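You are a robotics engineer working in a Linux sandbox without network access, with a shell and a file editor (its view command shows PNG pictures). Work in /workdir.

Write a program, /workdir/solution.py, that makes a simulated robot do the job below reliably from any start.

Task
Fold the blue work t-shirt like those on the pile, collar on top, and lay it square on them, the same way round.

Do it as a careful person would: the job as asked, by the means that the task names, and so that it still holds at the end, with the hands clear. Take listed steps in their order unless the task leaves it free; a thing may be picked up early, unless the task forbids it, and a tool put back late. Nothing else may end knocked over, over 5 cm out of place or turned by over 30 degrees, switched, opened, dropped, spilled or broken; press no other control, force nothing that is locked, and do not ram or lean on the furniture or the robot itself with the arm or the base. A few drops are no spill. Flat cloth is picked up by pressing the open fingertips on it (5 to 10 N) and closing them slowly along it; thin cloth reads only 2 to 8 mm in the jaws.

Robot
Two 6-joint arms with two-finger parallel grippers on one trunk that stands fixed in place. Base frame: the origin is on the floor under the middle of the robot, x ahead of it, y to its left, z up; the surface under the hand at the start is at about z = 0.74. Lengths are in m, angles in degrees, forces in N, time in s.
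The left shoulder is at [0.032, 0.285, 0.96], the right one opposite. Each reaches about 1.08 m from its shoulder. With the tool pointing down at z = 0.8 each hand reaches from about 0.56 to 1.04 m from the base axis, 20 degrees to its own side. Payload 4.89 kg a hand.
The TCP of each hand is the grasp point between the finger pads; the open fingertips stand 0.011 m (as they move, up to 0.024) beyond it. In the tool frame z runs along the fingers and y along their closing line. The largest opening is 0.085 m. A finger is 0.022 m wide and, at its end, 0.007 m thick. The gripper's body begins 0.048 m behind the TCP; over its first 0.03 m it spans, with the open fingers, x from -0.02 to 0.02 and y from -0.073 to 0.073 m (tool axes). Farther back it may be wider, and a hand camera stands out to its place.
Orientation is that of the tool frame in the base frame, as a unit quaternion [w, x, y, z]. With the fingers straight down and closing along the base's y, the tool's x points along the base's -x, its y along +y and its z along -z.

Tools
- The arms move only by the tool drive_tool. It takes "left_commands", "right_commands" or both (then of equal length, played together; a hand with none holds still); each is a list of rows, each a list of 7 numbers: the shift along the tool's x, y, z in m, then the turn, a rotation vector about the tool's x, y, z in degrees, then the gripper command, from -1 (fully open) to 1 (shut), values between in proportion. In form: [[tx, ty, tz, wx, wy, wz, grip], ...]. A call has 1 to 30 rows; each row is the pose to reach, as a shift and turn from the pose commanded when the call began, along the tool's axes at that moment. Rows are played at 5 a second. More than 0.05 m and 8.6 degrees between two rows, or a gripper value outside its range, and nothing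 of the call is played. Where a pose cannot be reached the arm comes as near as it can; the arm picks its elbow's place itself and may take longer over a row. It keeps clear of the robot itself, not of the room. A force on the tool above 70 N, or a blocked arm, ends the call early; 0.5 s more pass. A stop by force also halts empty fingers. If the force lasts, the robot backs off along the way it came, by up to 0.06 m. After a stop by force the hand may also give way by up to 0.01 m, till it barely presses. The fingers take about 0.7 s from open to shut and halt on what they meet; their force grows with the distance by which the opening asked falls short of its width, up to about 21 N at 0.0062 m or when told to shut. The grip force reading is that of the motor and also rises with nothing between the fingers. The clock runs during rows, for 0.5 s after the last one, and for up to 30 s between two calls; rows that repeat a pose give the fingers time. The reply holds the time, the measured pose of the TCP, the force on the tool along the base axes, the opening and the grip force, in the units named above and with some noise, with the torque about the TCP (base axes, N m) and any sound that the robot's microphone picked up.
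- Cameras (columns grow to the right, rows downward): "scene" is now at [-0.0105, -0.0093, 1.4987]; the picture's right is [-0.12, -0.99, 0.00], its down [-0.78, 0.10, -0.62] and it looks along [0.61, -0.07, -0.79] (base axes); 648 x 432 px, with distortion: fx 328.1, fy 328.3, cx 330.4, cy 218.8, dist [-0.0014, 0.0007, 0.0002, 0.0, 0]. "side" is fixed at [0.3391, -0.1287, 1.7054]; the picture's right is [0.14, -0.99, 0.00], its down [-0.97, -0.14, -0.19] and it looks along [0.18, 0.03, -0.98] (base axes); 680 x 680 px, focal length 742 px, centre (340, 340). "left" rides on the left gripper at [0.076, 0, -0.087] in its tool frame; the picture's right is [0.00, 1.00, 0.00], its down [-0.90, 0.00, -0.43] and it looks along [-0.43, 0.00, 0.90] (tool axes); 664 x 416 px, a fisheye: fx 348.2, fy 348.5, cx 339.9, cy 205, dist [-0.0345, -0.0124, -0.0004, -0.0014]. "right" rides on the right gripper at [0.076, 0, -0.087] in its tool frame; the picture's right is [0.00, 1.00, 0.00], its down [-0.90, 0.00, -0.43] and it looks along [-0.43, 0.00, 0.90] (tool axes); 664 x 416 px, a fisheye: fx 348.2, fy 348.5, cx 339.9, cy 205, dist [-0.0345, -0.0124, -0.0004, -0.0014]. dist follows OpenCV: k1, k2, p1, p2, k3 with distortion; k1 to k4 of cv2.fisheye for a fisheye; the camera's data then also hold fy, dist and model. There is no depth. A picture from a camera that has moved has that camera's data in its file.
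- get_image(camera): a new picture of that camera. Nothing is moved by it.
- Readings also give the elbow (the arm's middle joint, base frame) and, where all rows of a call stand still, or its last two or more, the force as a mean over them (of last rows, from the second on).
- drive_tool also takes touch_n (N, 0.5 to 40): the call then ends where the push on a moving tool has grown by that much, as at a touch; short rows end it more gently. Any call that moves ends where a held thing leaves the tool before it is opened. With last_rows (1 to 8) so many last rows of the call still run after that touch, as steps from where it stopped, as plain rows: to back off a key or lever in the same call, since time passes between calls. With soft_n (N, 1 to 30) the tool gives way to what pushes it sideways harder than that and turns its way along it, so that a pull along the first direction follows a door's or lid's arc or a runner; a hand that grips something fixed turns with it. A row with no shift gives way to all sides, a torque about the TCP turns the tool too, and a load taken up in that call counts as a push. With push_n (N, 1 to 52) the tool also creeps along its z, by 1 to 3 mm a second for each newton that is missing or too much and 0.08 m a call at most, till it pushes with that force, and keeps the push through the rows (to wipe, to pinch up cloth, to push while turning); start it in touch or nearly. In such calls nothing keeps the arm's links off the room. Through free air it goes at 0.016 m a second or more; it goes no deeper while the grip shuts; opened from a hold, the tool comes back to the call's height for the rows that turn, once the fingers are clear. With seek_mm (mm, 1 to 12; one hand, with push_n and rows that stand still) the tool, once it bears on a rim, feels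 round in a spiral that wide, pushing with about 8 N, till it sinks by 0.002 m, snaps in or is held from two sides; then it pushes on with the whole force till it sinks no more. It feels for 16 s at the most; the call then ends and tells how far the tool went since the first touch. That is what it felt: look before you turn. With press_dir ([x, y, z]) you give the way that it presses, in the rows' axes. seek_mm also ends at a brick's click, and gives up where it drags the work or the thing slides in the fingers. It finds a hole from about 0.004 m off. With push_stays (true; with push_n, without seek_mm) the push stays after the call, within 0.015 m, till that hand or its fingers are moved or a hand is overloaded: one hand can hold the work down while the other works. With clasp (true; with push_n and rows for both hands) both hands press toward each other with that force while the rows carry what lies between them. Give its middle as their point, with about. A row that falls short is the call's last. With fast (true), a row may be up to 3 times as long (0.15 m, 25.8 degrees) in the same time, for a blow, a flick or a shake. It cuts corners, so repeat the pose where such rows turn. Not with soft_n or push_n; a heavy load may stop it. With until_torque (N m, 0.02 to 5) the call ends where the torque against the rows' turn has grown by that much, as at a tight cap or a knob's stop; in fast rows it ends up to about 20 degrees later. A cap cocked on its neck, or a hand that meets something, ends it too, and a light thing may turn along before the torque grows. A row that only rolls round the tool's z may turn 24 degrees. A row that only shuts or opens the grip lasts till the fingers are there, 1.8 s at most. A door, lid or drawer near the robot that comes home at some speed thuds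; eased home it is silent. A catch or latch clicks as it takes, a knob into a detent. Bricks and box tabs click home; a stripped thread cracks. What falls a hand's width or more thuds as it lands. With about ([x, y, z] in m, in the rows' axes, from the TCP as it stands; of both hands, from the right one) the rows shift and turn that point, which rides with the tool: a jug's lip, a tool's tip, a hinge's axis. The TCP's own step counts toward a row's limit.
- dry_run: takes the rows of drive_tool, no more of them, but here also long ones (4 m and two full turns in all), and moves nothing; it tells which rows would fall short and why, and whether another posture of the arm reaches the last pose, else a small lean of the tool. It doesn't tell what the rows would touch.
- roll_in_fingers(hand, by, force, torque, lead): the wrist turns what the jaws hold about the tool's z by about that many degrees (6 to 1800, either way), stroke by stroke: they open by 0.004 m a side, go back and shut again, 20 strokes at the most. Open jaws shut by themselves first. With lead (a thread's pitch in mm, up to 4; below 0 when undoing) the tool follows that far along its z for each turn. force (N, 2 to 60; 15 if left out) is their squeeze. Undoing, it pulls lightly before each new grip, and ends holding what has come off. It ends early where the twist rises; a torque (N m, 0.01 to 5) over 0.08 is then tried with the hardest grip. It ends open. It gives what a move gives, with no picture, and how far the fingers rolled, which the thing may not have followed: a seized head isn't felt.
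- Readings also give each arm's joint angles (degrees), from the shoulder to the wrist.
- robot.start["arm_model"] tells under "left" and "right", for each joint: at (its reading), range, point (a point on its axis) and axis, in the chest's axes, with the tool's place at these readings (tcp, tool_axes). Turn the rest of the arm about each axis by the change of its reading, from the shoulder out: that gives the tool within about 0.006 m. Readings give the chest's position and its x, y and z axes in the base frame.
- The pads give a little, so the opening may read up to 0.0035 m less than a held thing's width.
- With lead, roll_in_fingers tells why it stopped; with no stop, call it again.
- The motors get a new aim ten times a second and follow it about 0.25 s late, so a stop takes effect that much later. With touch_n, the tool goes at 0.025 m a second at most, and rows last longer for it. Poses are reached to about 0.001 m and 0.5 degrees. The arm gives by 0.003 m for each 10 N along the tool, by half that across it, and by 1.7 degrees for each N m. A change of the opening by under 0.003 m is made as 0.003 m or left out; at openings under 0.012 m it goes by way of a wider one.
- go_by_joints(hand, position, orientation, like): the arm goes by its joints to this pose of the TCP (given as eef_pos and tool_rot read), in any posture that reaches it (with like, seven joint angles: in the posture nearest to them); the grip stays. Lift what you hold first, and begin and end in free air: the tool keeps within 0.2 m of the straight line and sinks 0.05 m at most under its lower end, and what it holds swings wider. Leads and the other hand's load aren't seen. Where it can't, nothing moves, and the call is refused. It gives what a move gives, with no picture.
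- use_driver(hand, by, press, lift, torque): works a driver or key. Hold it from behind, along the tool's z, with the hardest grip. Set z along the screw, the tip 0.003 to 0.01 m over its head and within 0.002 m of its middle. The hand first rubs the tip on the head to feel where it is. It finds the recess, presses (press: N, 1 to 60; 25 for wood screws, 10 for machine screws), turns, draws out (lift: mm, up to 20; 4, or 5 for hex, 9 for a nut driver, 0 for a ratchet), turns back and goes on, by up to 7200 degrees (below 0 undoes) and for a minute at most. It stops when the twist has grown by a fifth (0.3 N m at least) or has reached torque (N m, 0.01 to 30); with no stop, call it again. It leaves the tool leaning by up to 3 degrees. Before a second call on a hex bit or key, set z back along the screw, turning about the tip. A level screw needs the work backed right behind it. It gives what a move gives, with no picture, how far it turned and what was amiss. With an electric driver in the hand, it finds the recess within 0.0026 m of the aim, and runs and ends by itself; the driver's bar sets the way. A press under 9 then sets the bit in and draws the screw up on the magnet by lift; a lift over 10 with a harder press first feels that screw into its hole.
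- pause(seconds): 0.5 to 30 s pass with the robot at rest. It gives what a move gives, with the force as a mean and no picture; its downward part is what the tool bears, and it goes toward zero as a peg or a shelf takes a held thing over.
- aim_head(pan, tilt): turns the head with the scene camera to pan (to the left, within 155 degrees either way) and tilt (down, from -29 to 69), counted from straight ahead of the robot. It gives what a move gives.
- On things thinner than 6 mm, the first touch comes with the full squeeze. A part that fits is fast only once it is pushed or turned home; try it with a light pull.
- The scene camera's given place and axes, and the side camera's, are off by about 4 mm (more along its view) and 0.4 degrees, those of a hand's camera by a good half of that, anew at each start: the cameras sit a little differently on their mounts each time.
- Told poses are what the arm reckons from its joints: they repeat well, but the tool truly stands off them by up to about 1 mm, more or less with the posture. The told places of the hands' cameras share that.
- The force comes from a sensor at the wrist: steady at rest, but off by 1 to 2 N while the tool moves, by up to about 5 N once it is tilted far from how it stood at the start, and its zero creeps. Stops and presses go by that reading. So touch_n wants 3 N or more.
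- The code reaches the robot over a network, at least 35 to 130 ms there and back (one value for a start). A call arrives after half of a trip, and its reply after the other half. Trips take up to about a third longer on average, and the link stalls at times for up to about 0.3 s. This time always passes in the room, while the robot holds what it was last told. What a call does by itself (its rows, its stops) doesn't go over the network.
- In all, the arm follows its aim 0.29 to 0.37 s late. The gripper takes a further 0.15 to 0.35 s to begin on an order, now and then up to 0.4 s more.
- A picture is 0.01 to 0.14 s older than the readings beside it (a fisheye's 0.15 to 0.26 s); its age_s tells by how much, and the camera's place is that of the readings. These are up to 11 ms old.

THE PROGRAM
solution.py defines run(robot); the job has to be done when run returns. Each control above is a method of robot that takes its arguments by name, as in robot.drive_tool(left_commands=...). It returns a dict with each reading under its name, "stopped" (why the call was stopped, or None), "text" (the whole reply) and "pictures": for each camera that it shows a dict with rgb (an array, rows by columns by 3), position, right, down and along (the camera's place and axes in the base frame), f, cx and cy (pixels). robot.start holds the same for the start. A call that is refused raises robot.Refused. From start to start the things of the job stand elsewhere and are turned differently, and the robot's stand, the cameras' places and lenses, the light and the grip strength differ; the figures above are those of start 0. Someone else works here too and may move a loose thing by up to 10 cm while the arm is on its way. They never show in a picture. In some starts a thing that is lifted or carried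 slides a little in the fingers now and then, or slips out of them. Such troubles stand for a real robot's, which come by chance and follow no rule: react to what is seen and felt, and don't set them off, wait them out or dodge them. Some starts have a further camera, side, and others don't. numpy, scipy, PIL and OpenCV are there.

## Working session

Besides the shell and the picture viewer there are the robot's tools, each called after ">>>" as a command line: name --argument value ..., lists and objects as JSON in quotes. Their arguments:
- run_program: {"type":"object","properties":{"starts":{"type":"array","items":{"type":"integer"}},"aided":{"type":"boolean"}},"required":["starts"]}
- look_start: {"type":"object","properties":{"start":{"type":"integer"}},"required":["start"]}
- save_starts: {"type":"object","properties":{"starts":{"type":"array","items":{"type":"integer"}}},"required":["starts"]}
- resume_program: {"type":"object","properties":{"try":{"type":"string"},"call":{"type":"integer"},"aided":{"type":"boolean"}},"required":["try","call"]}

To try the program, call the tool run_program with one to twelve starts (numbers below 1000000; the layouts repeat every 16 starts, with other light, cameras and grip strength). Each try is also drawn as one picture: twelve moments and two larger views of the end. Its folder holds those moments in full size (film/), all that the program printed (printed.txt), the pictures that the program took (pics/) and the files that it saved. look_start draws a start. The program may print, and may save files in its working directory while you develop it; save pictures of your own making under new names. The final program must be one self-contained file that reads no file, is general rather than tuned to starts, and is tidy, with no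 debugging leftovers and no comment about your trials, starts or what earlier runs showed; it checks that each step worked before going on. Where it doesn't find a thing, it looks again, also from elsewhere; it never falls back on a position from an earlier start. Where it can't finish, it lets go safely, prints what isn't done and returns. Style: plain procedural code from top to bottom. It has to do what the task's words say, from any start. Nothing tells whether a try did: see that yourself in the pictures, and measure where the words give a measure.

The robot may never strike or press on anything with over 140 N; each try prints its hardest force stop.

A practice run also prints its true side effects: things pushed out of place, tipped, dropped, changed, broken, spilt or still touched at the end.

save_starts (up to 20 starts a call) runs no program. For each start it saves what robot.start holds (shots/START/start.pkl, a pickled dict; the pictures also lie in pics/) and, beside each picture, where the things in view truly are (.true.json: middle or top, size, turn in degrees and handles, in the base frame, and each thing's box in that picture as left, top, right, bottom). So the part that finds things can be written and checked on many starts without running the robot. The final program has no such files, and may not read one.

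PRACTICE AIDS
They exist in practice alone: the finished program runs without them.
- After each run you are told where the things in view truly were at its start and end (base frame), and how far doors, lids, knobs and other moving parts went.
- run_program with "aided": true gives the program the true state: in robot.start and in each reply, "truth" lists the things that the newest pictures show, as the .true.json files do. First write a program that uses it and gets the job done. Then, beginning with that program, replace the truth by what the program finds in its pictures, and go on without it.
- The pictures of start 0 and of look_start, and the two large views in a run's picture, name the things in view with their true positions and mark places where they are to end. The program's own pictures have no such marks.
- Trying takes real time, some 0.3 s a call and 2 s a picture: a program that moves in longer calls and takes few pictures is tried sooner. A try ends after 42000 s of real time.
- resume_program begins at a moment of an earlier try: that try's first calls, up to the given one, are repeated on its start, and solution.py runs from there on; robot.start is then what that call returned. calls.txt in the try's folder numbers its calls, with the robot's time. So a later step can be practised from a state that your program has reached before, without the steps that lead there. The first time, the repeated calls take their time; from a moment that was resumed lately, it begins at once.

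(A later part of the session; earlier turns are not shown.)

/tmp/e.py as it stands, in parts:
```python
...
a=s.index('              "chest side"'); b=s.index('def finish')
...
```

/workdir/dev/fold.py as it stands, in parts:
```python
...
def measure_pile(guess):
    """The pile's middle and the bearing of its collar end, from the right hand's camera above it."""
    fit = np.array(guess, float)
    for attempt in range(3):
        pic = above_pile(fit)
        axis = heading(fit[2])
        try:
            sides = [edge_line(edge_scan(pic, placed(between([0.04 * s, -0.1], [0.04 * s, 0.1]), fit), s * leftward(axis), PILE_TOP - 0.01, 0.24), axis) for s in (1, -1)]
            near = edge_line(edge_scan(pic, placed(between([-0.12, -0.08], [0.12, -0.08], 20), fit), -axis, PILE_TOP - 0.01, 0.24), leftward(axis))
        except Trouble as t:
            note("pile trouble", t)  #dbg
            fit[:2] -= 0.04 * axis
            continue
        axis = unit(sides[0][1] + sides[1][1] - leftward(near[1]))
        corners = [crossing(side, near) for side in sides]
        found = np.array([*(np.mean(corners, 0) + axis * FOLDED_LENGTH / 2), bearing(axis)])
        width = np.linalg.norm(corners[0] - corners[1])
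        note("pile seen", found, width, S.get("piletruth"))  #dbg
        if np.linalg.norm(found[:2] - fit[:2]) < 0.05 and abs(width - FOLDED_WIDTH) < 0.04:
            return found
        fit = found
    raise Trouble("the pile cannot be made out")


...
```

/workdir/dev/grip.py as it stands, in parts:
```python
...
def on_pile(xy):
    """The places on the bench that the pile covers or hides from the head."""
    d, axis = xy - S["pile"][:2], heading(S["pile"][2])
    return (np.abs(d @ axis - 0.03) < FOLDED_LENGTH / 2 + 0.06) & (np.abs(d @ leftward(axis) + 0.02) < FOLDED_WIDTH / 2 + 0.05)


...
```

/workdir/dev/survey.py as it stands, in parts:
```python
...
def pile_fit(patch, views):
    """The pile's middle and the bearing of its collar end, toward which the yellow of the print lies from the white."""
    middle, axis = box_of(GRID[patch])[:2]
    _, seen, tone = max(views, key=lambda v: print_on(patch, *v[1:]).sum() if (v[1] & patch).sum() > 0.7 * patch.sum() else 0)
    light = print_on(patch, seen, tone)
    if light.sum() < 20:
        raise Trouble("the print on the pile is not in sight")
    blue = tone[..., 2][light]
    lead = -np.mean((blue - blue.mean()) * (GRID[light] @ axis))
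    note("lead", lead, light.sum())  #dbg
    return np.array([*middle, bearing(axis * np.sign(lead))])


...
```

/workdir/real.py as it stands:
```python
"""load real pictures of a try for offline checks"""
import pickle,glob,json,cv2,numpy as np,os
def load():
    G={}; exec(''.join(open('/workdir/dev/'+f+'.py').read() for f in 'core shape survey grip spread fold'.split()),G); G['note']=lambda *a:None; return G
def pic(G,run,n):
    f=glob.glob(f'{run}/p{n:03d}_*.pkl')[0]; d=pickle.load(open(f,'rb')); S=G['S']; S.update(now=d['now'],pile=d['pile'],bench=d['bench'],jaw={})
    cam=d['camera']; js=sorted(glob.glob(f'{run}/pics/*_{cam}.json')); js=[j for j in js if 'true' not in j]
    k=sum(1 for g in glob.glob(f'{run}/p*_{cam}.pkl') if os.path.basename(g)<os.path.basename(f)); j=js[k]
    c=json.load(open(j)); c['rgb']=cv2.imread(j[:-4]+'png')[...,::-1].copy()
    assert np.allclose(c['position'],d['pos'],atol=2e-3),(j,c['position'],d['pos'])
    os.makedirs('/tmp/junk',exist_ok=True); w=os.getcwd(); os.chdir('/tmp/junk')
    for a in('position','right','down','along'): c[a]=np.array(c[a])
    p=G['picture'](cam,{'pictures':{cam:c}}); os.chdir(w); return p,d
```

View /workdir/v/m0.png

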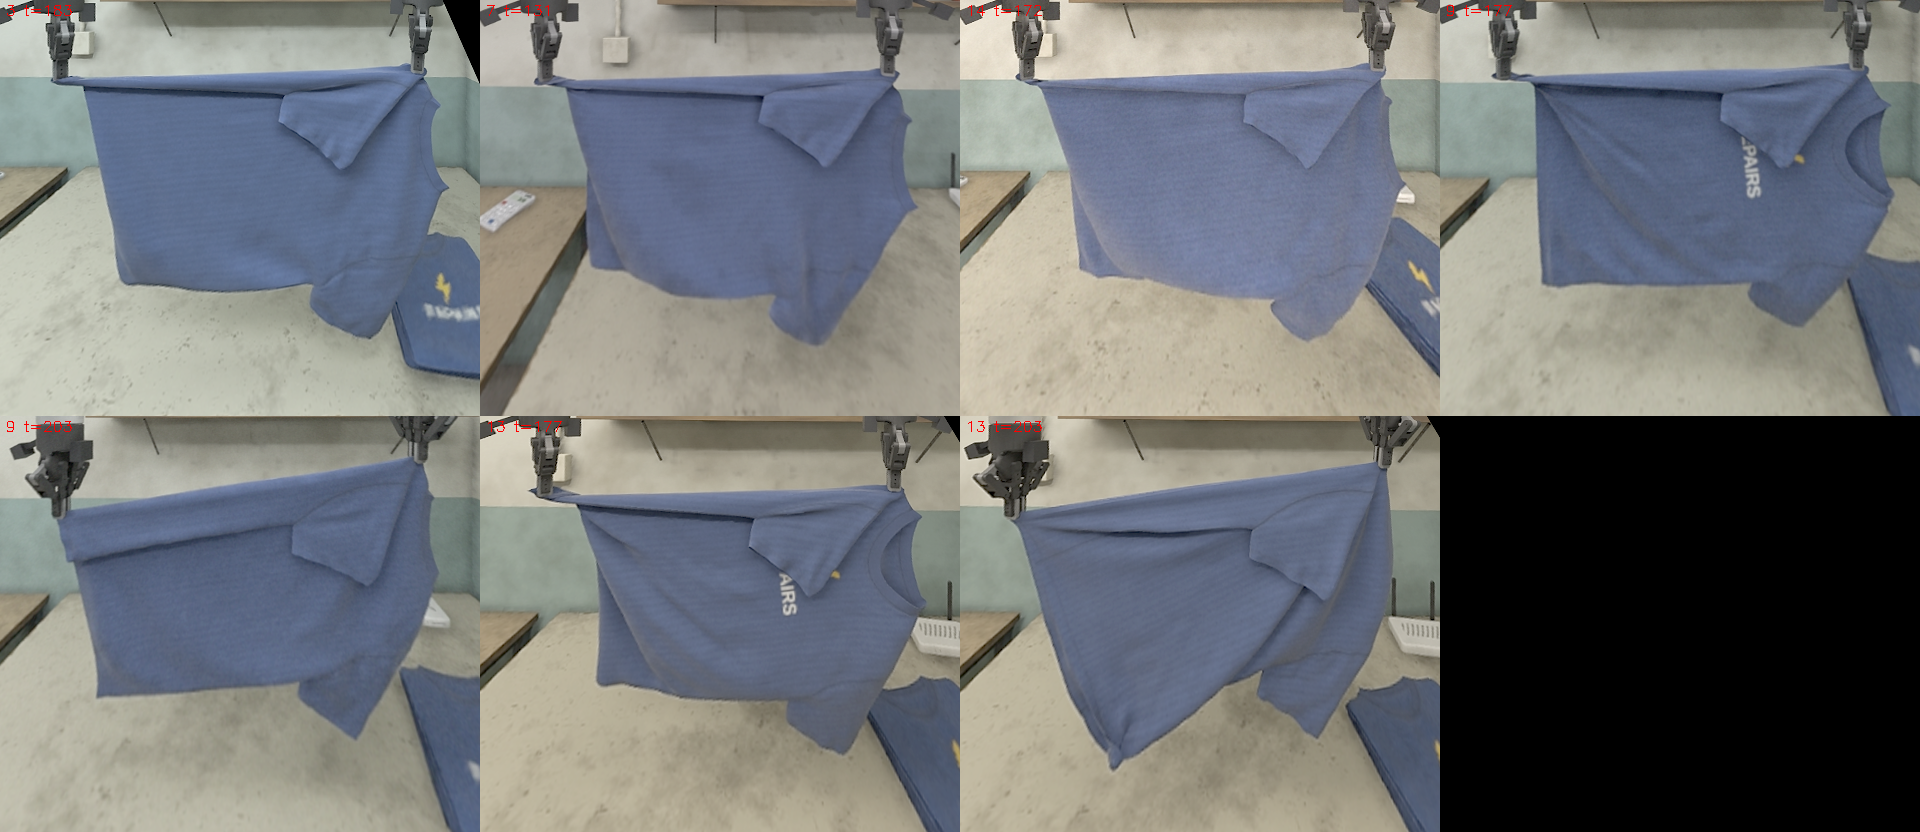

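```bash
cd /workdir && python3 - <<'EOF'
import json,glob,numpy as np,re,pickle,cv2
from real import *
G=load()
for k in range(16):
    fs=glob.glob(f'shots/{k}/pics/*scene*.true.json')
    t=[x for x in json.load(open(fs[0]))['things'] if x['name'].startswith('folded')]
    if len(t)<2: print(k,len(t)); continue
    t.sort(key=lambda x:-x['centre'][2]); a=G['heading'](t[0]['yaw']+90); d=np.array(t[1]['centre'][:2])-t[0]['centre'][:2]
    print(k,len(t),'lower shirt along %.3f left %.3f turn %d'%(d@a,d@G['leftward'](a),t[1]['yaw']-t[0]['yaw']),t[0]['foot_top_z'])
for f in sorted(glob.glob('runs/0*_start*/log.txt')):
    last=None
    for l in open(f):
        m=re.match(r'   pic (\d+) right',l)
        if m: last=int(m[1])
        if l.startswith('pile seen') and last:
            try: p,d=pic(G,f[:-8],last)
            except Exception as e: continue
            tr=eval(l[l.index('[('):]) if '[(' in l else None
            if not tr: continue
            fit=np.array([*tr[0][0][:2],tr[0][1]]); st=np.arange(-0.12,0.12,0.001); loc=np.stack(np.meshgrid(st,st,indexing='ij'),-1)
            cloth,seen,tone=G['lookup'](p,G['level'](G['placed'](loc,fit),0.779)); li=G['print_on'](cloth,seen,tone); q=loc[li]
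            seenfit=np.array(eval(l.split('seen ')[1].split(']')[0]+']')); a=G['heading'](fit[2]); e=seenfit[:2]-fit[:2]
            print(f[5:-8],last,'outline err along %.3f left %.3f turn %.1f'%(e@a,e@G['leftward'](a),seenfit[2]-fit[2]),'| print',li.sum(),np.round(q.mean(0),3),'extent',np.round(np.percentile(q,[1,99],axis=0).T.ravel(),3))
EOF
```

```text
0 2 lower shirt along 0.017 left 0.004 turn -3 [0.76, 0.779]
1 2 lower shirt along 0.012 left 0.002 turn -3 [0.76, 0.779]
2 2 lower shirt along 0.016 left 0.006 turn -3 [0.76, 0.779]
3 0
4 0
5 2 lower shirt along 0.016 left -0.002 turn -3 [0.76, 0.779]
6 2 lower shirt along 0.014 left 0.007 turn -2 [0.76, 0.779]
7 2 lower shirt along 0.011 left 0.012 turn -3 [0.76, 0.779]
8 0
9 2 lower shirt along 0.013 left 0.009 turn -3 [0.76, 0.779]
10 2 lower shirt along 0.015 left 0.004 turn -3 [0.76, 0.779]
11 2 lower shirt along 0.014 left 0.004 turn -2 [0.76, 0.779]
12 0
13 1
14 2 lower shirt along 0.014 left 0.005 turn -3 [0.76, 0.779]
15 2 lower shirt along 0.016 left 0.010 turn -3 [0.76, 0.779]
011_start0 31 outline err along 0.121 left -0.006 turn -0.4 | print 4160 [-0.006 -0.06 ] extent [-0.072  0.063 -0.09   0.013]
011_start0 32 outline err along 0.123 left -0.004 turn 0.2 | print 4395 [-0.005 -0.059] extent [-0.072  0.064 -0.088  0.015]
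017_start14 46 outline err along 0.007 left -0.005 turn -0.8 | print 4039 [-0.004 -0.056] extent [-0.071  0.065 -0.086  0.018]
017_start14 47 outline err along 0.005 left -0.007 turn -0.9 | print 3847 [-0.005 -0.057] extent [-0.072  0.064 -0.087  0.015]
017_start14 55 outline err along 0.005 left -0.011 turn -3.0 | print 3995 [-0.019  0.023] extent [-0.085  0.053 -0.01   0.104]
017_start3 46 outline err along 0.003 left -0.003 turn -0.0 | print 4341 [-0.001 -0.06 ] extent [-0.07   0.067 -0.089  0.014]
017_start3 47 outline err along 0.002 left -0.004 turn 0.7 | print 4295 [-0.002 -0.061] extent [-0.071  0.066 -0.091  0.012]
017_start9 52 outline err along 0.006 left -0.000 turn -0.7 | print 4152 [ 0.001 -0.058] extent [-0.066  0.069 -0.087  0.015]
017_start9 53 outline err along 0.008 left -0.003 turn -0.5 | print 4140 [-0.001 -0.056] extent [-0.068  0.067 -0.086  0.017]
017_start9 61 outline err along 0.006 left -0.002 turn -1.3 | print 2966 [ 0.021 -0.009] extent [-0.046  0.078 -0.056  0.066]
017_start9 62 outline err along 0.007 left -0.001 turn -0.6 | print 3073 [ 0.022 -0.008] extent [-0.044  0.08  -0.056  0.067]
017_start9 63 outline err along 0.007 left 0.000 turn -1.0 | print 3004 [ 0.024 -0.008] extent [-0.043  0.08  -0.056  0.067]
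018_start9 18 outline err along 0.006 left -0.000 turn -0.9 | print 4109 [ 0.001 -0.057] extent [-0.066  0.069 -0.087  0.015]
018_start9 19 outline err along 0.007 left 0.000 turn -0.8 | print 4155 [ 0.002 -0.056] extent [-0.064  0.071 -0.086  0.016]
019_start9 16 outline err along 0.007 left -0.000 turn -0.7 | print 4128 [ 0.001 -0.057] extent [-0.067  0.069 -0.086  0.016]
019_start9 17 outline err along 0.006 left -0.001 turn -0.3 | print 4137 [ 0.001 -0.057] extent [-0.066  0.069 -0.087  0.016]
019_start9 29 outline err along 0.005 left -0.005 turn 4.2 | print 3114 [-0.009 -0.021] extent [-0.077  0.063 -0.053  0.042]
020_start9 16 outline err along 0.006 left -0.000 turn -0.6 | print 4154 [ 0.002 -0.057] extent [-0.066  0.069 -0.087  0.016]
020_start9 17 outline err along 0.007 left -0.002 turn -0.8 | print 4132 [ 0.    -0.057] extent [-0.066  0.069 -0.086  0.016]
020_start9 31 outline err along 0.002 left -0.004 turn -2.1 | print 4053 [-0.013 -0.066] extent [-0.085  0.057 -0.094  0.008]
```

```bash
cd /workdir && python3 - <<'EOF'
import glob,numpy as np,re,pickle
names=['H1','H2','Sa','Sb']
for f in sorted(glob.glob('runs/01[4-7]_start*/log.txt')):
    run=f[:-8]; last=None; out=[]; L=open(f).read().split('\n')
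    for i,l in enumerate(L):
        m=re.match(r'   pic (\d+) scene',l)
        if m: last=int(m[1])
        if l.startswith('hanging') and last:
            g=glob.glob(f'{run}/p{last:03d}_scene.pkl')
            if not g: continue
            d=pickle.load(open(g[0],'rb')); now=d['now']; c=np.array(d['truth']['own_corners']); a=l.split()
            if float(a[3])==0: continue
            P={h:np.array(now[h+'_eef_pos'])-[0,0,0.02] for h in('left','right')}
            held=[ (names[np.linalg.norm(c-P[h],axis=1).argmin()],np.linalg.norm(c-P[h],axis=1).min()) for h in P]
            tg=[x for x in L[i:i+16] if x.startswith('target')]
            hands=[x for x in L[i:i+4] if x.startswith('t=')]
            s=''
            if tg and hands:
                ys=[float(v.split()[1]) for v in re.findall(r'\| [lr] \[([^\]]*)\]',hands[0])]; ty=eval(tg[0].split(' ',2)[2].split(']')[0]+']')[1]
                s=f"{tg[0].split()[1][0]}{'r' if len(tg)>1 else ''}@{(ys[0]-ty)/(ys[0]-ys[1]):.2f}"
            out.append(f"{held[0][0]}{100*held[0][1]:.0f}/{held[1][0]}{100*held[1][1]:.0f}({100*float(a[3]):.0f},{100*float(a[1]):.0f}){s}")
    print(run[5:],' > '.join(out))
EOF
```

```text
014_start0 H211/Sb28(70,36)l@0.61 > Sa1/Sb28(46,61)r@0.19 > Sa1/H211(62,58)r@0.09 > H12/Sa29(74,38)l@0.34 > H22/Sa29(68,42)r@0.24 > H22/H12(46,66)r@0.27 > H22/Sb32(72,48)l@0.30
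014_start1 Sb14/H211(71,41)r@0.53 > Sb13/Sa1(57,54)lr@0.23 > H15/H21(37,59)r@-0.05 > H16/Sb34(63,38)
014_start11 Sb3/H215(73,44)lr@0.20 > Sa32/Sa1(32,62)r@0.06 > Sa30/H215(66,37)l@0.58 > Sb3/H215(68,44)r@0.51 > Sb3/Sa2(52,53)lr@-0.04 > H12/H22(46,63)r@0.18
014_start13 H210/Sb28(70,38)l@0.61 > Sa1/Sb29(46,70)r@0.06 > Sa1/H12(82,44)lr@0.29 > Sb32/Sb1(32,64)r@-0.13 > Sb28/H217(76,42)l@0.67 > Sa4/H217(68,53)r@0.48 > Sa5/Sb1(65,54)lr@0.19
014_start14 Sb1/Sa1(69,26)r@0.71 > Sb1/H13(56,59)l@0.36 > Sa2/H13(76,39)r@0.67 > Sa2/Sb2(67,48)lr@0.11 > H22/H12(47,60)r@0.15 > H22/Sa20(64,54) > H115/Sb19(48,53)
014_start2 H212/Sb2(72,50)lr@0.31 > Sa1/Sa33(33,61)r@0.01 > Sa1/H19(69,31)lr@0.27 > Sa3/Sb1(51,54)lr@0.02 > H22/H12(49,64)r@0.27 > H22/Sa19(67,56)
014_start3 Sb13/H212(70,44)r@0.50 > Sb12/Sa1(56,54)lr@0.03 > H12/H22(48,63)r@0.20 > H12/Sb31(73,42) > H117/Sa6(66,45)r@0.39 > H118/Sb1(64,52)r@0.29 > H117/Sa1(66,44)l@0.40
014_start5 H210/Sa31(56,32)l@0.49 > Sb1/Sa26(43,58)r@0.03 > Sb1/H11(59,67)r@0.10 > H22/Sb28(75,42)l@0.32 > H11/Sb29(68,42)r@0.23 > H11/H22(46,63)r@0.05 > H11/Sb26(67,39)l@0.26
014_start6 Sb12/H211(69,40)r@0.51 > Sb12/Sa2(56,53)lr@0.09 > H12/H21(46,60)r@0.14 > H12/Sb21(64,49) > H22/Sa30(66,46)r@0.86 > H22/Sb1(76,39)l@0.36 > Sa6/Sb1(65,51)lr@0.24
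014_start7 Sa16/H213(60,44)r@0.54 > Sa16/Sb1(56,56)lr@0.08 > H22/H12(47,65)r@0.06 > H22/Sa14(62,56) > H19/Sb16(54,50) > H211/Sa14(50,54)
014_start8 H211/Sb30(71,32)l@0.65 > Sa1/Sb30(40,68)r@0.14 > Sa1/H12(81,44)lr@0.25 > Sb33/Sb1(33,62)r@0.07 > Sb29/H21(71,39)l@0.42 > Sa1/H21(59,47)lr@0.20 > Sb32/Sb1(33,69)r@0.06
014_start9 H210/Sb29(66,33)l@0.70 > Sa1/Sb29(39,66)r@0.06 > Sa1/H15(73,36)lr@0.21 > Sa30/Sb1(48,60)r@0.15 > Sa30/H24(71,50)r@0.08 > Sa2/Sb2(77,52)lr@0.18 > Sb27/Sa8(52,43)l@0.58
017_start0 H210/Sa20(60,28)l@0.51 > Sb1/Sa19(41,54)r@0.51 > Sb1/H120(65,49)l@0.64 > Sa1/H120(65,50)lr@0.20 > Sb35/Sb1(36,63)r@0.12 > Sb29/H220(60,41)r@0.70 > Sa2/H110(74,51)r@0.59
017_start1 Sb13/H211(70,40)r@0.51 > Sb13/Sa1(56,53)l@0.64 > H26/Sa1(58,62)r@0.62 > H26/Sb1(79,42)l@0.43 > Sa1/Sb1(74,55)lr@0.36 > Sa2/H10(82,43)r@0.68
017_start11 Sb2/H216(74,43)r@0.55 > Sb2/Sa6(63,51)lr@0.13 > H12/Sa30(72,32)l@0.93 > Sa0/Sb32(32,70)r@0.80 > Sa0/H14(80,42)l@0.67 > Sb2/H15(58,56)r@0.47 > Sb2/Sa1(70,50)lr@0.19
017_start13 Sa3/Sb14(70,33)l@0.23 > H23/Sb14(75,40)r@0.39 > H23/Sa2(50,65)l@0.61 > Sb1/Sa2(73,50)lr@0.19 > H13/H22(46,60)r@0.18 > H13/Sb22(65,51)l@-0.04 > H210/Sa23(68,54)r@0.71
017_start14 Sb30/H214(79,30)r@0.39 > Sb31/Sa3(43,63)l@0.37 > H111/Sa2(76,45)r@0.31 > H18/Sb2(58,60)l@0.53 > Sa1/Sb2(71,49)lr@0.19 > H22/H12(46,64)r@0.30 > H22/Sa20(65,51)r@0.78
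017_start2 H210/Sb25(68,34)l@0.65 > Sa1/Sb25(44,64)lr@0.07 > H23/H11(40,64)r@0.63 > H23/Sb30(74,31)l@0.22 > H12/Sb30(69,38)r@0.27 > H12/H22(47,70)r@0.06 > H12/Sb19(63,42)r@0.66 > H114/Sa3(64,46)r@0.31
017_start3 Sb12/H210(69,40)r@0.53 > Sb12/Sa1(59,52)l@0.68 > H24/Sa1(56,63)r@0.67 > H24/Sb1(82,42)l@0.34 > Sa2/Sb1(72,51)lr@0.18 > H22/H11(48,62)r@0.26 > H22/Sa21(67,51)r@0.76
017_start5 H211/Sb26(71,36)l@0.61 > Sa2/Sb26(46,70)lr@-0.01 > H26/H12(41,68)r@0.28 > H24/Sa19(66,49)r@0.63 > H27/Sb1(74,46)r@0.29 > H28/Sa2(54,60)l@0.46
017_start6 Sb16/H212(70,39)r@0.48 > Sb16/Sa2(56,55)lr@0.21 > H14/H22(37,63)r@0.44 > H16/Sa31(72,37)l@0.56 > Sb2/Sa31(47,63)r@0.60 > Sb2/H211(78,43)l@0.67 > Sa2/H28(57,64)r@0.43
017_start7 Sa22/H212(61,39)r@0.44 > Sa22/Sb1(52,62)lr@0.11 > H22/H13(46,67)r@0.17 > H22/Sa18(64,52)r@0.72 > H21/Sb1(78,43)r@0.30
017_start8 H212/Sb1(72,50)l@0.30 > Sa1/Sb1(71,52)lr@0.18 > Sa17/H12(81,37)r@0.60 > Sa17/H12(81,34)l@0.53 > Sb9/H12(57,43)r@0.06
017_start9 H214/Sb2(76,48)lr@0.38 > Sa1/Sb36(42,64)r@0.66 > Sa1/H11(79,44)l@0.67 > Sb1/H11(57,62)r@0.42 > Sb1/Sa1(72,50)lr@0.18 > H12/H21(48,60)r@0.15 > H12/Sb21(66,48)l@-0.00 > H29/Sa22(67,48)r@0.75
```

```bash
cd /workdir && for r in 014_start3 014_start6 014_start7 014_start1 017_start1 017_start3 017_start6 017_start7; do ls runs/$r/d00[1-4]* | xargs -n1 basename | tr '\n' ' '; echo; done; grep -n -A22 "^def lay_end\|^def lay_down\|^def lay(" runs/014_start3/solution.py | head -60; grep -n -A20 "^def hem_corners" runs/014_start3/solution.py
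```

```text
d001_tip.png d002_blunt.png d003_hem_lay.png d004_collar.png 
d001_tip.png d002_blunt.png d003_hem_lay.png d004_collar.png 
d001_tip.png d002_blunt.png d003_hem_lay.png d004_collar.png 
d001_tip.png d002_blunt.png d003_hem_lay.png d004_collar.png 
d001_tip.png d002_tip.png d003_tip.png d004_tip.png 
d001_tip.png d002_tip.png d003_tip.png d004_tip.png 
d001_tip.png d002_hem.png d003_tip.png d004_tip.png 
d001_tip.png d002_hem.png d003_collar.png d004_rough.png 
818:def lay_end(depth, yaws):
819-    """Lower the lower part of the hanging shirt on the bench and trail it some way, so that its end lies open."""
820-    span = pose("left")[0][1] - pose("right")[0][1] - 0.015
821-    y = {h: work_y(span + 0.1) + OUT[h] * span / 2 for h in HANDS}
822-    x0, end = lay_start(), max(S["bench"]["front"] + 0.09, 0.42)
823-    x1 = min(farthest_reach(y, 0.25, yaws), end + depth - 0.05)
824-    height = float(np.clip(1.15 * depth - 0.92 * (x1 - end), 0.07, 0.4))
825-    stations = np.linspace([x0, depth + 0.03], [x1, height], 4)
826-    move({h: [spot(h, [x, y[h], TABLE + up], yaws[h]) for x, up in stations] for h in HANDS}, step=0.06)
827-    S["shirt"] = np.array([end + 0.15, work_y(span + 0.1)])
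828-
829-
830-def next_grip(depth):
831-    """Take the near end of the laid shirt: both corners where it is the hem, else its tip; returns the length held."""
832-    shirt = see_shirt(S["shirt"])[0]
833-    points = GRID[shirt]
834-    tip = farthest(points, heading(180))
835-    left, right = (farthest(points[points[:, 0] < tip[0] + 0.15], heading(a), 0.006) for a in (135, -135))
836-    blunt = (0.28 < left[1] - right[1] < 0.5 and max(left[0], right[0]) < tip[0] + 0.12
837-             and all(shirt[cell_of(p + [0.04, 0])] for p in between(left, right)[2:-2]))
838-    corners = {"left": (left, heading(-45), 0.045), "right": (right, heading(45), 0.045)}
839-    off_middle = tip[1] - (pose("left")[0][1] + pose("right")[0][1]) / 2
840-    first = OTHER[S["newer"]] if depth < 0.5 or abs(off_middle) < 0.12 else "right" if off_middle > 0 else "left"
```

```bash
cd /workdir && wc -l dev/*.py && cat dev/core.py
```

```text
   434 dev/core.py
     9 dev/e1.py
    17 dev/e2.py
    19 dev/e3.py
    32 dev/e4.py
    33 dev/e5.py
    68 dev/e6.py
   204 dev/e7.py
    45 dev/e8.py
    37 dev/e9.py
    52 dev/exp.py
   262 dev/fold.py
   162 dev/grip.py
   357 dev/lib.py
   100 dev/shape.py
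   260 dev/spread.py
    74 dev/survey.py
  2165 total
import time, pickle  #dbg
from itertools import islice, product

import numpy as np
import cv2
from scipy import ndimage
from scipy.spatial.transform import Rotation

HANDS = ("left", "right")
OTHER = {"left": "right", "right": "left"}
OUT = {"left": 1.0, "right": -1.0}
UP = np.array([0.0, 0.0, 1.0])
TABLE = 0.74
UPPER, FORE, OFFSET, WRIST, TOOL = 0.425, 0.392, 0.127, 0.1, 0.242
FOOT = {"left": np.array([0.06, 0.42, 0.96]), "right": np.array([0.06, -0.42, 0.96])}
CELL = 0.003
GRID = np.stack(np.meshgrid(np.arange(0.1, 1.6, CELL), np.arange(-1.4, 1.3, CELL), indexing="ij"), -1)
S = {}


class Trouble(Exception):
    pass


def note(*a):  #dbg
    with open("log.txt", "a") as f:  #dbg
        print(*[np.round(x, 3).tolist() if isinstance(x, (np.ndarray, float)) else x for x in a], file=f)  #dbg


def save(name, im):  #dbg
    S["n"] = S.get("n", 0) + 1  #dbg
    cv2.imwrite(f"d{S['n']:03d}_{name}.png", im)  #dbg


# ---------------------------------------------------------------- geometry

def unit(v):
    v = np.asarray(v, float)
    return v / (np.linalg.norm(v) + 1e-12)


def heading(deg):
    return np.array([np.cos(np.radians(deg)), np.sin(np.radians(deg))])


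def bearing(v):
    return float(np.degrees(np.arctan2(v[1], v[0])))


def wrap(deg, period=360.0):
    return (deg + period / 2) % period - period / 2


def leftward(v):
    return np.array([-v[1], v[0]])


def at(xy, z):
    return np.array([xy[0], xy[1], z])


def turned(axis, deg):
    return Rotation.from_rotvec(unit(axis) * np.radians(deg)).as_matrix()


def down(yaw=0.0, tilt=0.0):
    """Tool pointing down, jaws closing across the heading yaw, fingers tilted toward that heading."""
    return turned(UP, yaw) @ turned([0, -1, 0], tilt) @ np.diag([-1.0, 1.0, -1.0])


def posture(hand, p, R):
    """Joint places of an arm for a tool pose; span is the distance from shoulder to wrist."""
    wrist = np.asarray(p) - TOOL * R[:, 2]
    d = wrist - FOOT[hand]
    pan = np.arctan2(d[1], d[0]) + OUT[hand] * np.arcsin(OFFSET / max(np.hypot(d[0], d[1]), OFFSET))
    ahead = np.array([np.cos(pan), np.sin(pan), 0.0])
    across = np.cross(UP, ahead)
    link = unit(np.cross(R[:, 2], across))
    cuff = wrist - WRIST * link
    r, h = (cuff - FOOT[hand]) @ ahead, cuff[2] - FOOT[hand][2]
    span = np.hypot(r, h)
    rise = np.arctan2(h, r) + np.arccos(np.clip((UPPER ** 2 + span ** 2 - FORE ** 2) / (2 * UPPER * span), -1, 1))
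    roll = np.degrees(np.arctan2(-R[:, 0] @ np.cross(link, R[:, 2]), -R[:, 0] @ link))
    return {"span": span, "roll": roll, "wrist": wrist, "cuff": cuff, "inward": -OUT[hand] * across,
            "elbow": FOOT[hand] + UPPER * (np.cos(rise) * ahead + np.sin(rise) * UP)}


def reaches(hand, p, R, floor=TABLE, most=0.803):
    a = posture(hand, p, R)
    if not (0.175 <= a["span"] <= most and abs(a["roll"]) < 168):
        return False
    bench = S["bench"]
    for end, radius in [(end, r) for *ends, r in limbs(hand, p, R, 0.045)[4:10] for end in ends]:
        if (end[2] - radius < floor + 0.006 or end[0] + radius > bench.get("back", 9) - 0.02
                or end[1] - radius < bench.get("right", -9) or np.hypot(end[0], end[1]) - radius < 0.08):
            return False
    return True


def leaned(hand, p, R, limit=90, floor=TABLE, wish=0):
    """R leaned away from the arm's foot just as far as it takes to reach p; None where p is out of reach."""
    axis = np.cross(at(np.asarray(p) - FOOT[hand], 0), UP)
    for angle in sorted(range(-30, limit + 1, 2), key=lambda a: abs(a - wish)):
        if reaches(hand, p, turned(axis, angle) @ R, floor):
            return turned(axis, angle) @ R
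    return None


def fingertip(width):
    """How far the fingertips stand beyond the TCP at this opening."""
    return np.sqrt(0.0572 ** 2 - (width / 2 - 0.0049) ** 2) - 0.0326


def limbs(hand, p, R, width):
    """The arm as capsules (end, end, radius), the four of the fingers first."""
    a = posture(hand, p, R)
    side, foot, elbow, cuff = a["inward"], FOOT[hand], a["elbow"], a["cuff"]
    half, z = width / 2, R[:, 2]
    parts = []
    for y in (R[:, 1], -R[:, 1]):
        parts += [(p + y * (half + 0.004) + z * (fingertip(width) - 0.006), p + y * (half + 0.008) - z * 0.02, 0.015),
                  (p + y * (half + 0.015) - z * 0.03, p + y * (half / 2 + 0.03) - z * 0.08, 0.024)]
    return parts + [(p - z * 0.07, p - z * 0.1, 0.035), (p - z * 0.095, p - z * 0.095 + R[:, 0] * 0.08, 0.026),
                    (a["wrist"] - z * 0.02, p - z * 0.09, 0.052), (cuff, a["wrist"], 0.06),
                    (cuff - side * OFFSET, cuff + side * 0.02, 0.058), (elbow, cuff - side * OFFSET, 0.058),
                    (elbow + side * 0.16, elbow, 0.075), (foot + side * 0.138, elbow + side * 0.131, 0.066),
                    (foot, foot + side * 0.17, 0.075), (foot - UP * 0.15, foot, 0.08)]


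def beads(parts):
    """Capsules as rows of spheres: x, y, z, radius."""
    return np.array([[*(a + (b - a) * s), r] for a, b, r in parts
                     for s in np.linspace(0, 1, int(np.linalg.norm(b - a) / (0.6 * r)) + 2)])


def gap(a, b):
    return float((np.linalg.norm(a[:, None, :3] - b[None, :, :3], axis=-1) - a[:, None, 3] - b[None, :, 3]).min())


def clearance(poses, width=0.045):  #dbg
    return gap(*(beads(limbs(h, *poses[h][:2], width)) for h in HANDS))  #dbg


def best_pair(options, width, before):
    """Of each hand's options (cost, place, turn) the cheapest two that keep the arms apart, also at the poses before them, or None."""
    arms = {}
    for pair in sorted(product(*(range(len(options[h])) for h in HANDS)), key=lambda ks: sum(options[h][k][0] for h, k in zip(HANDS, ks))):
        for h, k in zip(HANDS, pair):
            if (h, k) not in arms:
                arms[h, k] = [beads(limbs(h, *one, width)) for one in (options[h][k][1:], before(h, *options[h][k][1:]))]
        if all(gap(*both) > 0.02 for both in zip(*(arms[key] for key in zip(HANDS, pair)))):
            return {h: options[h][k][1:] for h, k in zip(HANDS, pair)}
    return None


# ---------------------------------------------------------------- motion

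def pose(hand):
    w, x, y, z = S["now"][hand + "_tool_rot"]
    return np.array(S["now"][hand + "_eef_pos"], float), Rotation.from_quat([x, y, z, w]).as_matrix()


def yaw_of(R):
    return bearing(R[:, 1]) - 90


def fingertips(hand):
    p, R = pose(hand)
    return p + R[:, 2] * fingertip(0.0)


def opening(hand):
    return S["now"][hand + "_grip_width"]


def holds(hand):
    return S["jaw"][hand] == 0 and opening(hand) > 0.0012


def take(reply):
    if "left_eef_pos" in reply:
        S["now"] = reply
    return reply


def play(paths, **options):
    """Play rows of (position, rotation, opening) for one or both hands; returns why it stopped, if it did."""
    count = len(next(iter(paths.values())))
    for first in range(0, count, 30):
        commands = {}
        for hand, path in paths.items():
            p0, R0 = pose(hand)
            commands[hand + "_commands"], last = [], np.zeros(3)
            for p, R, S["jaw"][hand] in path[first:first + 30]:
                spin = Rotation.from_matrix(R0.T @ R).as_rotvec(degrees=True)
                last = spin - 360 * unit(spin) * (np.linalg.norm(spin - last) > 180)
                commands[hand + "_commands"].append([float(v) for v in (*R0.T @ (p - p0), *last, np.clip(1 - 2 * S["jaw"][hand] / 0.085, -1, 1))])
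        t0 = time.time()  #dbg
        r = take(S["robot"].drive_tool(**commands, **options))
        extra = [l for l in r["text"].split("\n") if l and not l.startswith(("left_", "right_", "time_s", "chest", "head", "left joints", "right joints", "truth"))]  #dbg
        if extra: note("   >>", " / ".join(extra)[:300])  #dbg
        note(f"t={r['time_s']:.1f} n={min(30, count - first)} real={time.time() - t0:.0f}", *[f"| {h[0]} {np.round(r[h+'_eef_pos'],3)} F{r[h+'_wrist_force']} w={r[h+'_grip_width']}" for h in HANDS])  #dbg
        if r["stopped"]:
            return r["stopped"]
        if any(np.linalg.norm(pose(h)[0] - paths[h][first:first + 30][-1][0]) > 0.015 for h in paths):
            return "fell short"
    return None


def rows(ways, step):
    """Rows from the present poses through waypoints (position, rotation[, opening]), the hands in step."""
    last = {h: pose(h) for h in ways}
    width = dict(S["jaw"])
    paths = {h: [] for h in ways}
    for k in range(len(next(iter(ways.values())))):
        legs, count = {}, 1
        for h, way in ways.items():
            (p0, R0), (p, R) = last[h], way[k][:2]
            width[h] = way[k][2] if len(way[k]) > 2 else width[h]
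            spin = Rotation.from_matrix(R0.T @ R).as_rotvec()
            rolls = [posture(h, p0 + (p - p0) * s, R0 @ Rotation.from_rotvec(spin * s).as_matrix())["roll"] for s in (0, 0.5, 1)]
            if abs(rolls[1] - (rolls[0] + rolls[2]) / 2) > 130:
                spin -= 2 * np.pi * unit(spin)
            count = max(count, int(np.ceil(max(np.linalg.norm(p - p0) / step, np.degrees(np.linalg.norm(spin)) / max(7.8, 170 * step)))))
            legs[h], last[h] = (p0, R0, p, spin), (p, R)
        for h, (p0, R0, p, spin) in legs.items():
            paths[h] += [(p0 + (p - p0) * s, R0 @ Rotation.from_rotvec(spin * s).as_matrix(), width[h])
                         for s in np.arange(1, count + 1) / count]
    return paths


def move(ways, step=0.045, rest=0, **options):
    """Go through the waypoints in rows of this length and wait there for some rows; returns why it stopped, if it did."""
    paths = {h: path + path[-1:] * rest for h, path in rows(ways, step).items()}
    why = play(paths, **options, **({"fast": True} if step > 0.046 else {}))
    if why in ("fell short",) or (why and "left the tool" in why):
        why = play(rows({h: way[-1:] for h, way in ways.items()}, min(step, 0.045)), **options)
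    return why


def room_along(ways):
    """The least room between the arms on the way through waypoints for both hands."""
    paths = rows(ways, 0.05)
    return min(gap(*(beads(limbs(h, *row)) for h, row in zip(HANDS, both))) for both in zip(*(paths[h] for h in HANDS)))


def park(hand):
    """A pose beside the work from which the arm hides little of the bench."""
    return (*spot(hand, [0.42, 0.62 if hand == "left" else -0.4, 1.05]), 0.045)


def travel(goals, clear=0.12, rest=1):
    """Raise open hands clear of the cloth and bring them to their goals (place, turn, opening) so that the arms keep apart."""
    options = {}
    for h in HANDS:
        p, R = pose(h)
        risen = (at(p, max(p[2], TABLE + clear)), R)
        if h in goals:
            options[h] = [[risen, via, goals[h]] for via in (goals[h], risen, park(h))]
        else:
            options[h] = [[(p, R)] * 3] + [[risen, park(h), park(h)]] * (not holds(h))
    best, most = None, -np.inf
    for ks in sorted(product(*(range(len(options[h])) for h in HANDS)), key=sum):
        ways = {h: options[h][k][:3 if any(ks) else 2] for h, k in zip(HANDS, ks)}
        room = room_along(ways)
        if room > most + 0.002:
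            best, most = {h: ways[h] for h, k in zip(HANDS, ks) if k or h in goals}, room
        if most > 0.015:
            break
    if most <= 0.015 or any(ks): note("travel", ks, most)  #dbg
    return move(best, step=0.08, rest=rest)


def spot(hand, p, yaw=0.0, wish=0):
    """A pose at p with the tool as upright as the arm's reach allows, drawn in where p is too far."""
    p = np.asarray(p, float)
    for _ in range(60):
        R = leaned(hand, p, down(yaw), wish=wish)
        if R is not None:
            return p, R
        p = p + 0.01 * unit(FOOT[hand] + [0.45, 0, 0] - p)
    raise Trouble("a place is out of reach")


def carrying(tips, turns, toward, wish=0, floor=TABLE, last=None):
    """Poses that bring both shut hands' fingertips to these points, coming from the last ones, or None.

    The tools keep these turns but for a lean toward a direction, as near the wish as reach and room allow."""
    toward, options = at(toward, 0), {}
    for h in HANDS:
        if np.linalg.norm(tips[h] - FOOT[h]) > 1.14:
            return None
        leans = [(abs(tip - wish) + abs(bank), turned(np.cross(UP, toward), tip) @ turned(toward, bank) @ turns[h])
                 for tip, bank in product(range(-60, 61, 10), repeat=2)]
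        leans = [(cost + (0.5 * np.degrees(np.arccos(min(R[:, 2] @ last[h][1][:, 2], 1))) if last else 0), tips[h] - R[:, 2] * fingertip(0.0), R) for cost, R in leans]
        options[h] = list(islice((o for o in sorted(leans, key=lambda o: o[0]) if o[2][2, 2] < -0.3 and reaches(h, *o[1:], floor)), 20))
    return best_pair(options, 0.03, lambda h, p, R: ((p + last[h][0]) / 2, Rotation.from_matrix([R, last[h][1]]).mean().as_matrix()) if last else (p, R))


def carry(stations, step=0.045, rest=0):
    """Take both hands through stations, each given as for carrying; returns whether they got there and still hold the cloth."""
    route = [{h: pose(h) for h in HANDS}]
    for station in stations:
        route.append(carrying(*station, last=route[-1]) or carrying(*station))
        if route[-1] is None:
            raise Trouble("a place is out of reach")
    return not move({h: [poses[h] for poses in route[1:]] for h in HANDS}, step, rest) and all(holds(h) for h in HANDS)


def set_jaws(hands, width):
    return play({h: [(*pose(h), width)] for h in hands})


# ---------------------------------------------------------------- pictures

def project(pic, points):
    d = (points - np.asarray(pic["position"])).astype(np.float32)
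    x, y, z = (d @ np.asarray(pic[k], np.float32) for k in ("right", "down", "along"))
    k = pic.get("dist")
    if pic.get("model") == "fisheye":
        r = np.hypot(x, y) + 1e-9
        t = np.arctan2(r, z)
        s = t * np.polyval([k[3], k[2], k[1], k[0], 1], t * t) / r
        u, v, ok = x * s, y * s, t < 0.98
    else:
        u, v = x / np.maximum(z, 0.02), y / np.maximum(z, 0.02)
        r2 = u * u + v * v
        ok = (z > 0.02) & (r2 < 4)
        if k is not None:
            s = np.polyval([k[4], k[1], k[0], 1], r2)
            u, v = u * s + 2 * k[2] * u * v + k[3] * (r2 + 2 * u * u), v * s + k[2] * (r2 + 2 * v * v) + 2 * k[3] * u * v
    u, v = u * pic["f"] + pic["cx"], v * pic.get("fy", pic["f"]) + pic["cy"]
    height, width = pic["rgb"].shape[:2]
    return u, v, ok & (u >= 1) & (v >= 1) & (u <= width - 2) & (v <= height - 2)


def rays(pic, u, v):
    x, y = (u - pic["cx"]) / pic["f"], (v - pic["cy"]) / pic.get("fy", pic["f"])
    z = np.ones_like(x)
    if pic.get("model") == "fisheye":
        k, t = pic["dist"], np.linspace(0, 1.4, 200)
        r = np.hypot(x, y) + 1e-9
        t = np.interp(r, t * np.polyval([k[3], k[2], k[1], k[0], 1], t * t), t)
        x, y, z = x / r * np.sin(t), y / r * np.sin(t), np.cos(t)
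    d = np.stack([x, y, z], -1) @ np.array([pic["right"], pic["down"], pic["along"]])
    return d / np.linalg.norm(d, axis=-1, keepdims=True)


def behind_arms(pic, camera):
    """The pixels that show the robot's own arms."""
    height, width = pic["rgb"].shape[:2]
    d = rays(pic, *np.meshgrid(np.arange(1.5, width, 4), np.arange(1.5, height, 4))).astype(np.float32)
    hit = np.zeros(d.shape[:2], bool)
    for hand in HANDS:
        parts = limbs(hand, *pose(hand), opening(hand))
        for bead in beads(parts[:5] if hand == camera else parts):
            c = (bead[:3] - pic["position"]).astype(np.float32)
            hit |= d @ c > np.sqrt(max(c @ c - bead[3] ** 2, 0))
    return cv2.resize(hit.astype(np.uint8), (width, height), interpolation=cv2.INTER_NEAREST) > 0


def picture(camera, reply=None):
    """A picture with its blue cloth, the yellow and white of the print on it, and the arms marked."""
    reply = reply or take(S["robot"].get_image(camera=camera))
    for t in reply.get("truth", []):  #dbg
        if t["name"].startswith("blue"): S["truth"] = t; note("   truth", camera, t.get("own_corners"), t.get("neck"), t.get("lies_open"), t.get("top_z"))  #dbg
    S["piletruth"] = [(t["centre"], t["yaw"] + 90) for t in reply.get("truth", []) if t["name"].startswith("folded")]  #dbg
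    pic = dict(reply["pictures"][camera])
    tone = np.log(cv2.GaussianBlur(pic["rgb"].astype(np.float32), (0, 0), 0.9) + 4)
    blue, green = tone[..., 2] - tone[..., 1], tone[..., 1] - tone[..., 0]
    cloth = ((blue - 0.6 * green > 0.08) & (blue > 0.11)).astype(np.uint8)
    pic["arms"] = behind_arms(pic, camera).astype(np.uint8)
    pic["cloth"] = ndimage.binary_fill_holes(cv2.morphologyEx(cloth, cv2.MORPH_OPEN, np.ones((3, 3), np.uint8))).astype(np.uint8)
    if camera != "side": S["pk"] = S.get("pk", 0) + 1; pickle.dump({"now": {k: v for k, v in S["now"].items() if k not in ("pictures", "truth", "text")}, "camera": camera, "pile": S["pile"], "bench": S["bench"], "truth": S.get("truth"), "pos": pic["position"]}, open(f"p{S['pk']:03d}_{camera}.pkl", "wb")); note("   pic", S["pk"], camera)  #dbg
    pic["tone"] = np.stack([tone[..., 1], green, blue], -1)
    return pic


def head_picture(point):
    d = np.asarray(point, float) - S["eye"]
    tilt = np.clip(np.degrees(np.arctan2(-d[2], np.hypot(d[0], d[1]))), -25, 68)
    if np.hypot(bearing(d) - S["gaze"][0], tilt - S["gaze"][1]) > 4:
        S["gaze"] = (bearing(d), float(tilt))
        take(S["robot"].aim_head(pan=S["gaze"][0], tilt=S["gaze"][1]))
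    return picture("scene")


def level(xy, z):
    return np.concatenate([xy, np.full(xy.shape[:-1] + (1,), z)], -1)


def lookup(pic, points):
    """For a sheet of points in the room: where the picture shows cloth, where it shows anything, and the tones."""
    u, v, ok = project(pic, points)
    u, v = u.astype(np.float32), v.astype(np.float32)
    seen = ok & (cv2.remap(pic["arms"] * 255, u, v, cv2.INTER_LINEAR) == 0)
    cloth = seen & (cv2.remap(pic["cloth"] * 255, u, v, cv2.INTER_LINEAR) > 127)
    return cloth, seen, cv2.remap(pic["tone"], u, v, cv2.INTER_LINEAR)


def blobs(mask, least):
    """The filled patches of a mask with at least so many cells, largest first."""
    labels, count = ndimage.label(ndimage.binary_fill_holes(mask))
    sizes = np.bincount(labels.ravel(), minlength=count + 1)
    return [labels == k for k in np.argsort(-sizes) if k and sizes[k] >= least]


def grown(mask, cells):
    return cv2.dilate(mask.astype(np.uint8), cv2.getStructuringElement(cv2.MORPH_ELLIPSE, (2 * cells + 1,) * 2)) > 0


def cell_of(xy):
    return tuple(np.clip(np.round((np.asarray(xy)[:2] - GRID[0, 0]) / CELL).astype(int), 0, np.array(GRID.shape[:2]) - 1))


def begin(robot):
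    S.clear()
    S.update(robot=robot, now=robot.start, gaze=(999.0, 999.0), bench={}, pile=None)
    S["jaw"] = {h: opening(h) if opening(h) > 0.015 else 0.0 for h in HANDS}
    S["eye"] = np.array([-0.03, 0.0, 1.48])


def topview(name, pic, marks=(), lines=(), z=TABLE + 0.004, other=None):  #dbg
    im, best = np.zeros(GRID.shape[:2] + (3,), "u1"), np.full(GRID.shape[:2], 99.0)  #dbg
    for q in [pic] + [other] * (other is not None):  #dbg
        u, v, ok = project(q, level(GRID, z))  #dbg
        u[~ok] = -9  #dbg
        cost = np.linalg.norm(level(GRID, z) - q["position"], axis=-1) + 100 * ~ok + 5 * cv2.remap(q["arms"], u.astype("f4"), v.astype("f4"), cv2.INTER_NEAREST)  #dbg
        im[cost < best] = cv2.remap(q["rgb"][..., ::-1].copy(), u.astype("f4"), v.astype("f4"), cv2.INTER_LINEAR)[cost < best]  #dbg
        best = np.minimum(best, cost)  #dbg
    for m in marks: cv2.circle(im, tuple(int(x) for x in cell_of(m)[::-1]), 3, (0, 0, 255), 1)  #dbg
    for l in lines: cv2.polylines(im, [np.array([cell_of(m)[::-1] for m in l], np.int32)], True, (0, 255, 255), 1)  #dbg
    save(name, im[:400, 130:830][::-1, ::-1])  #dbg
```

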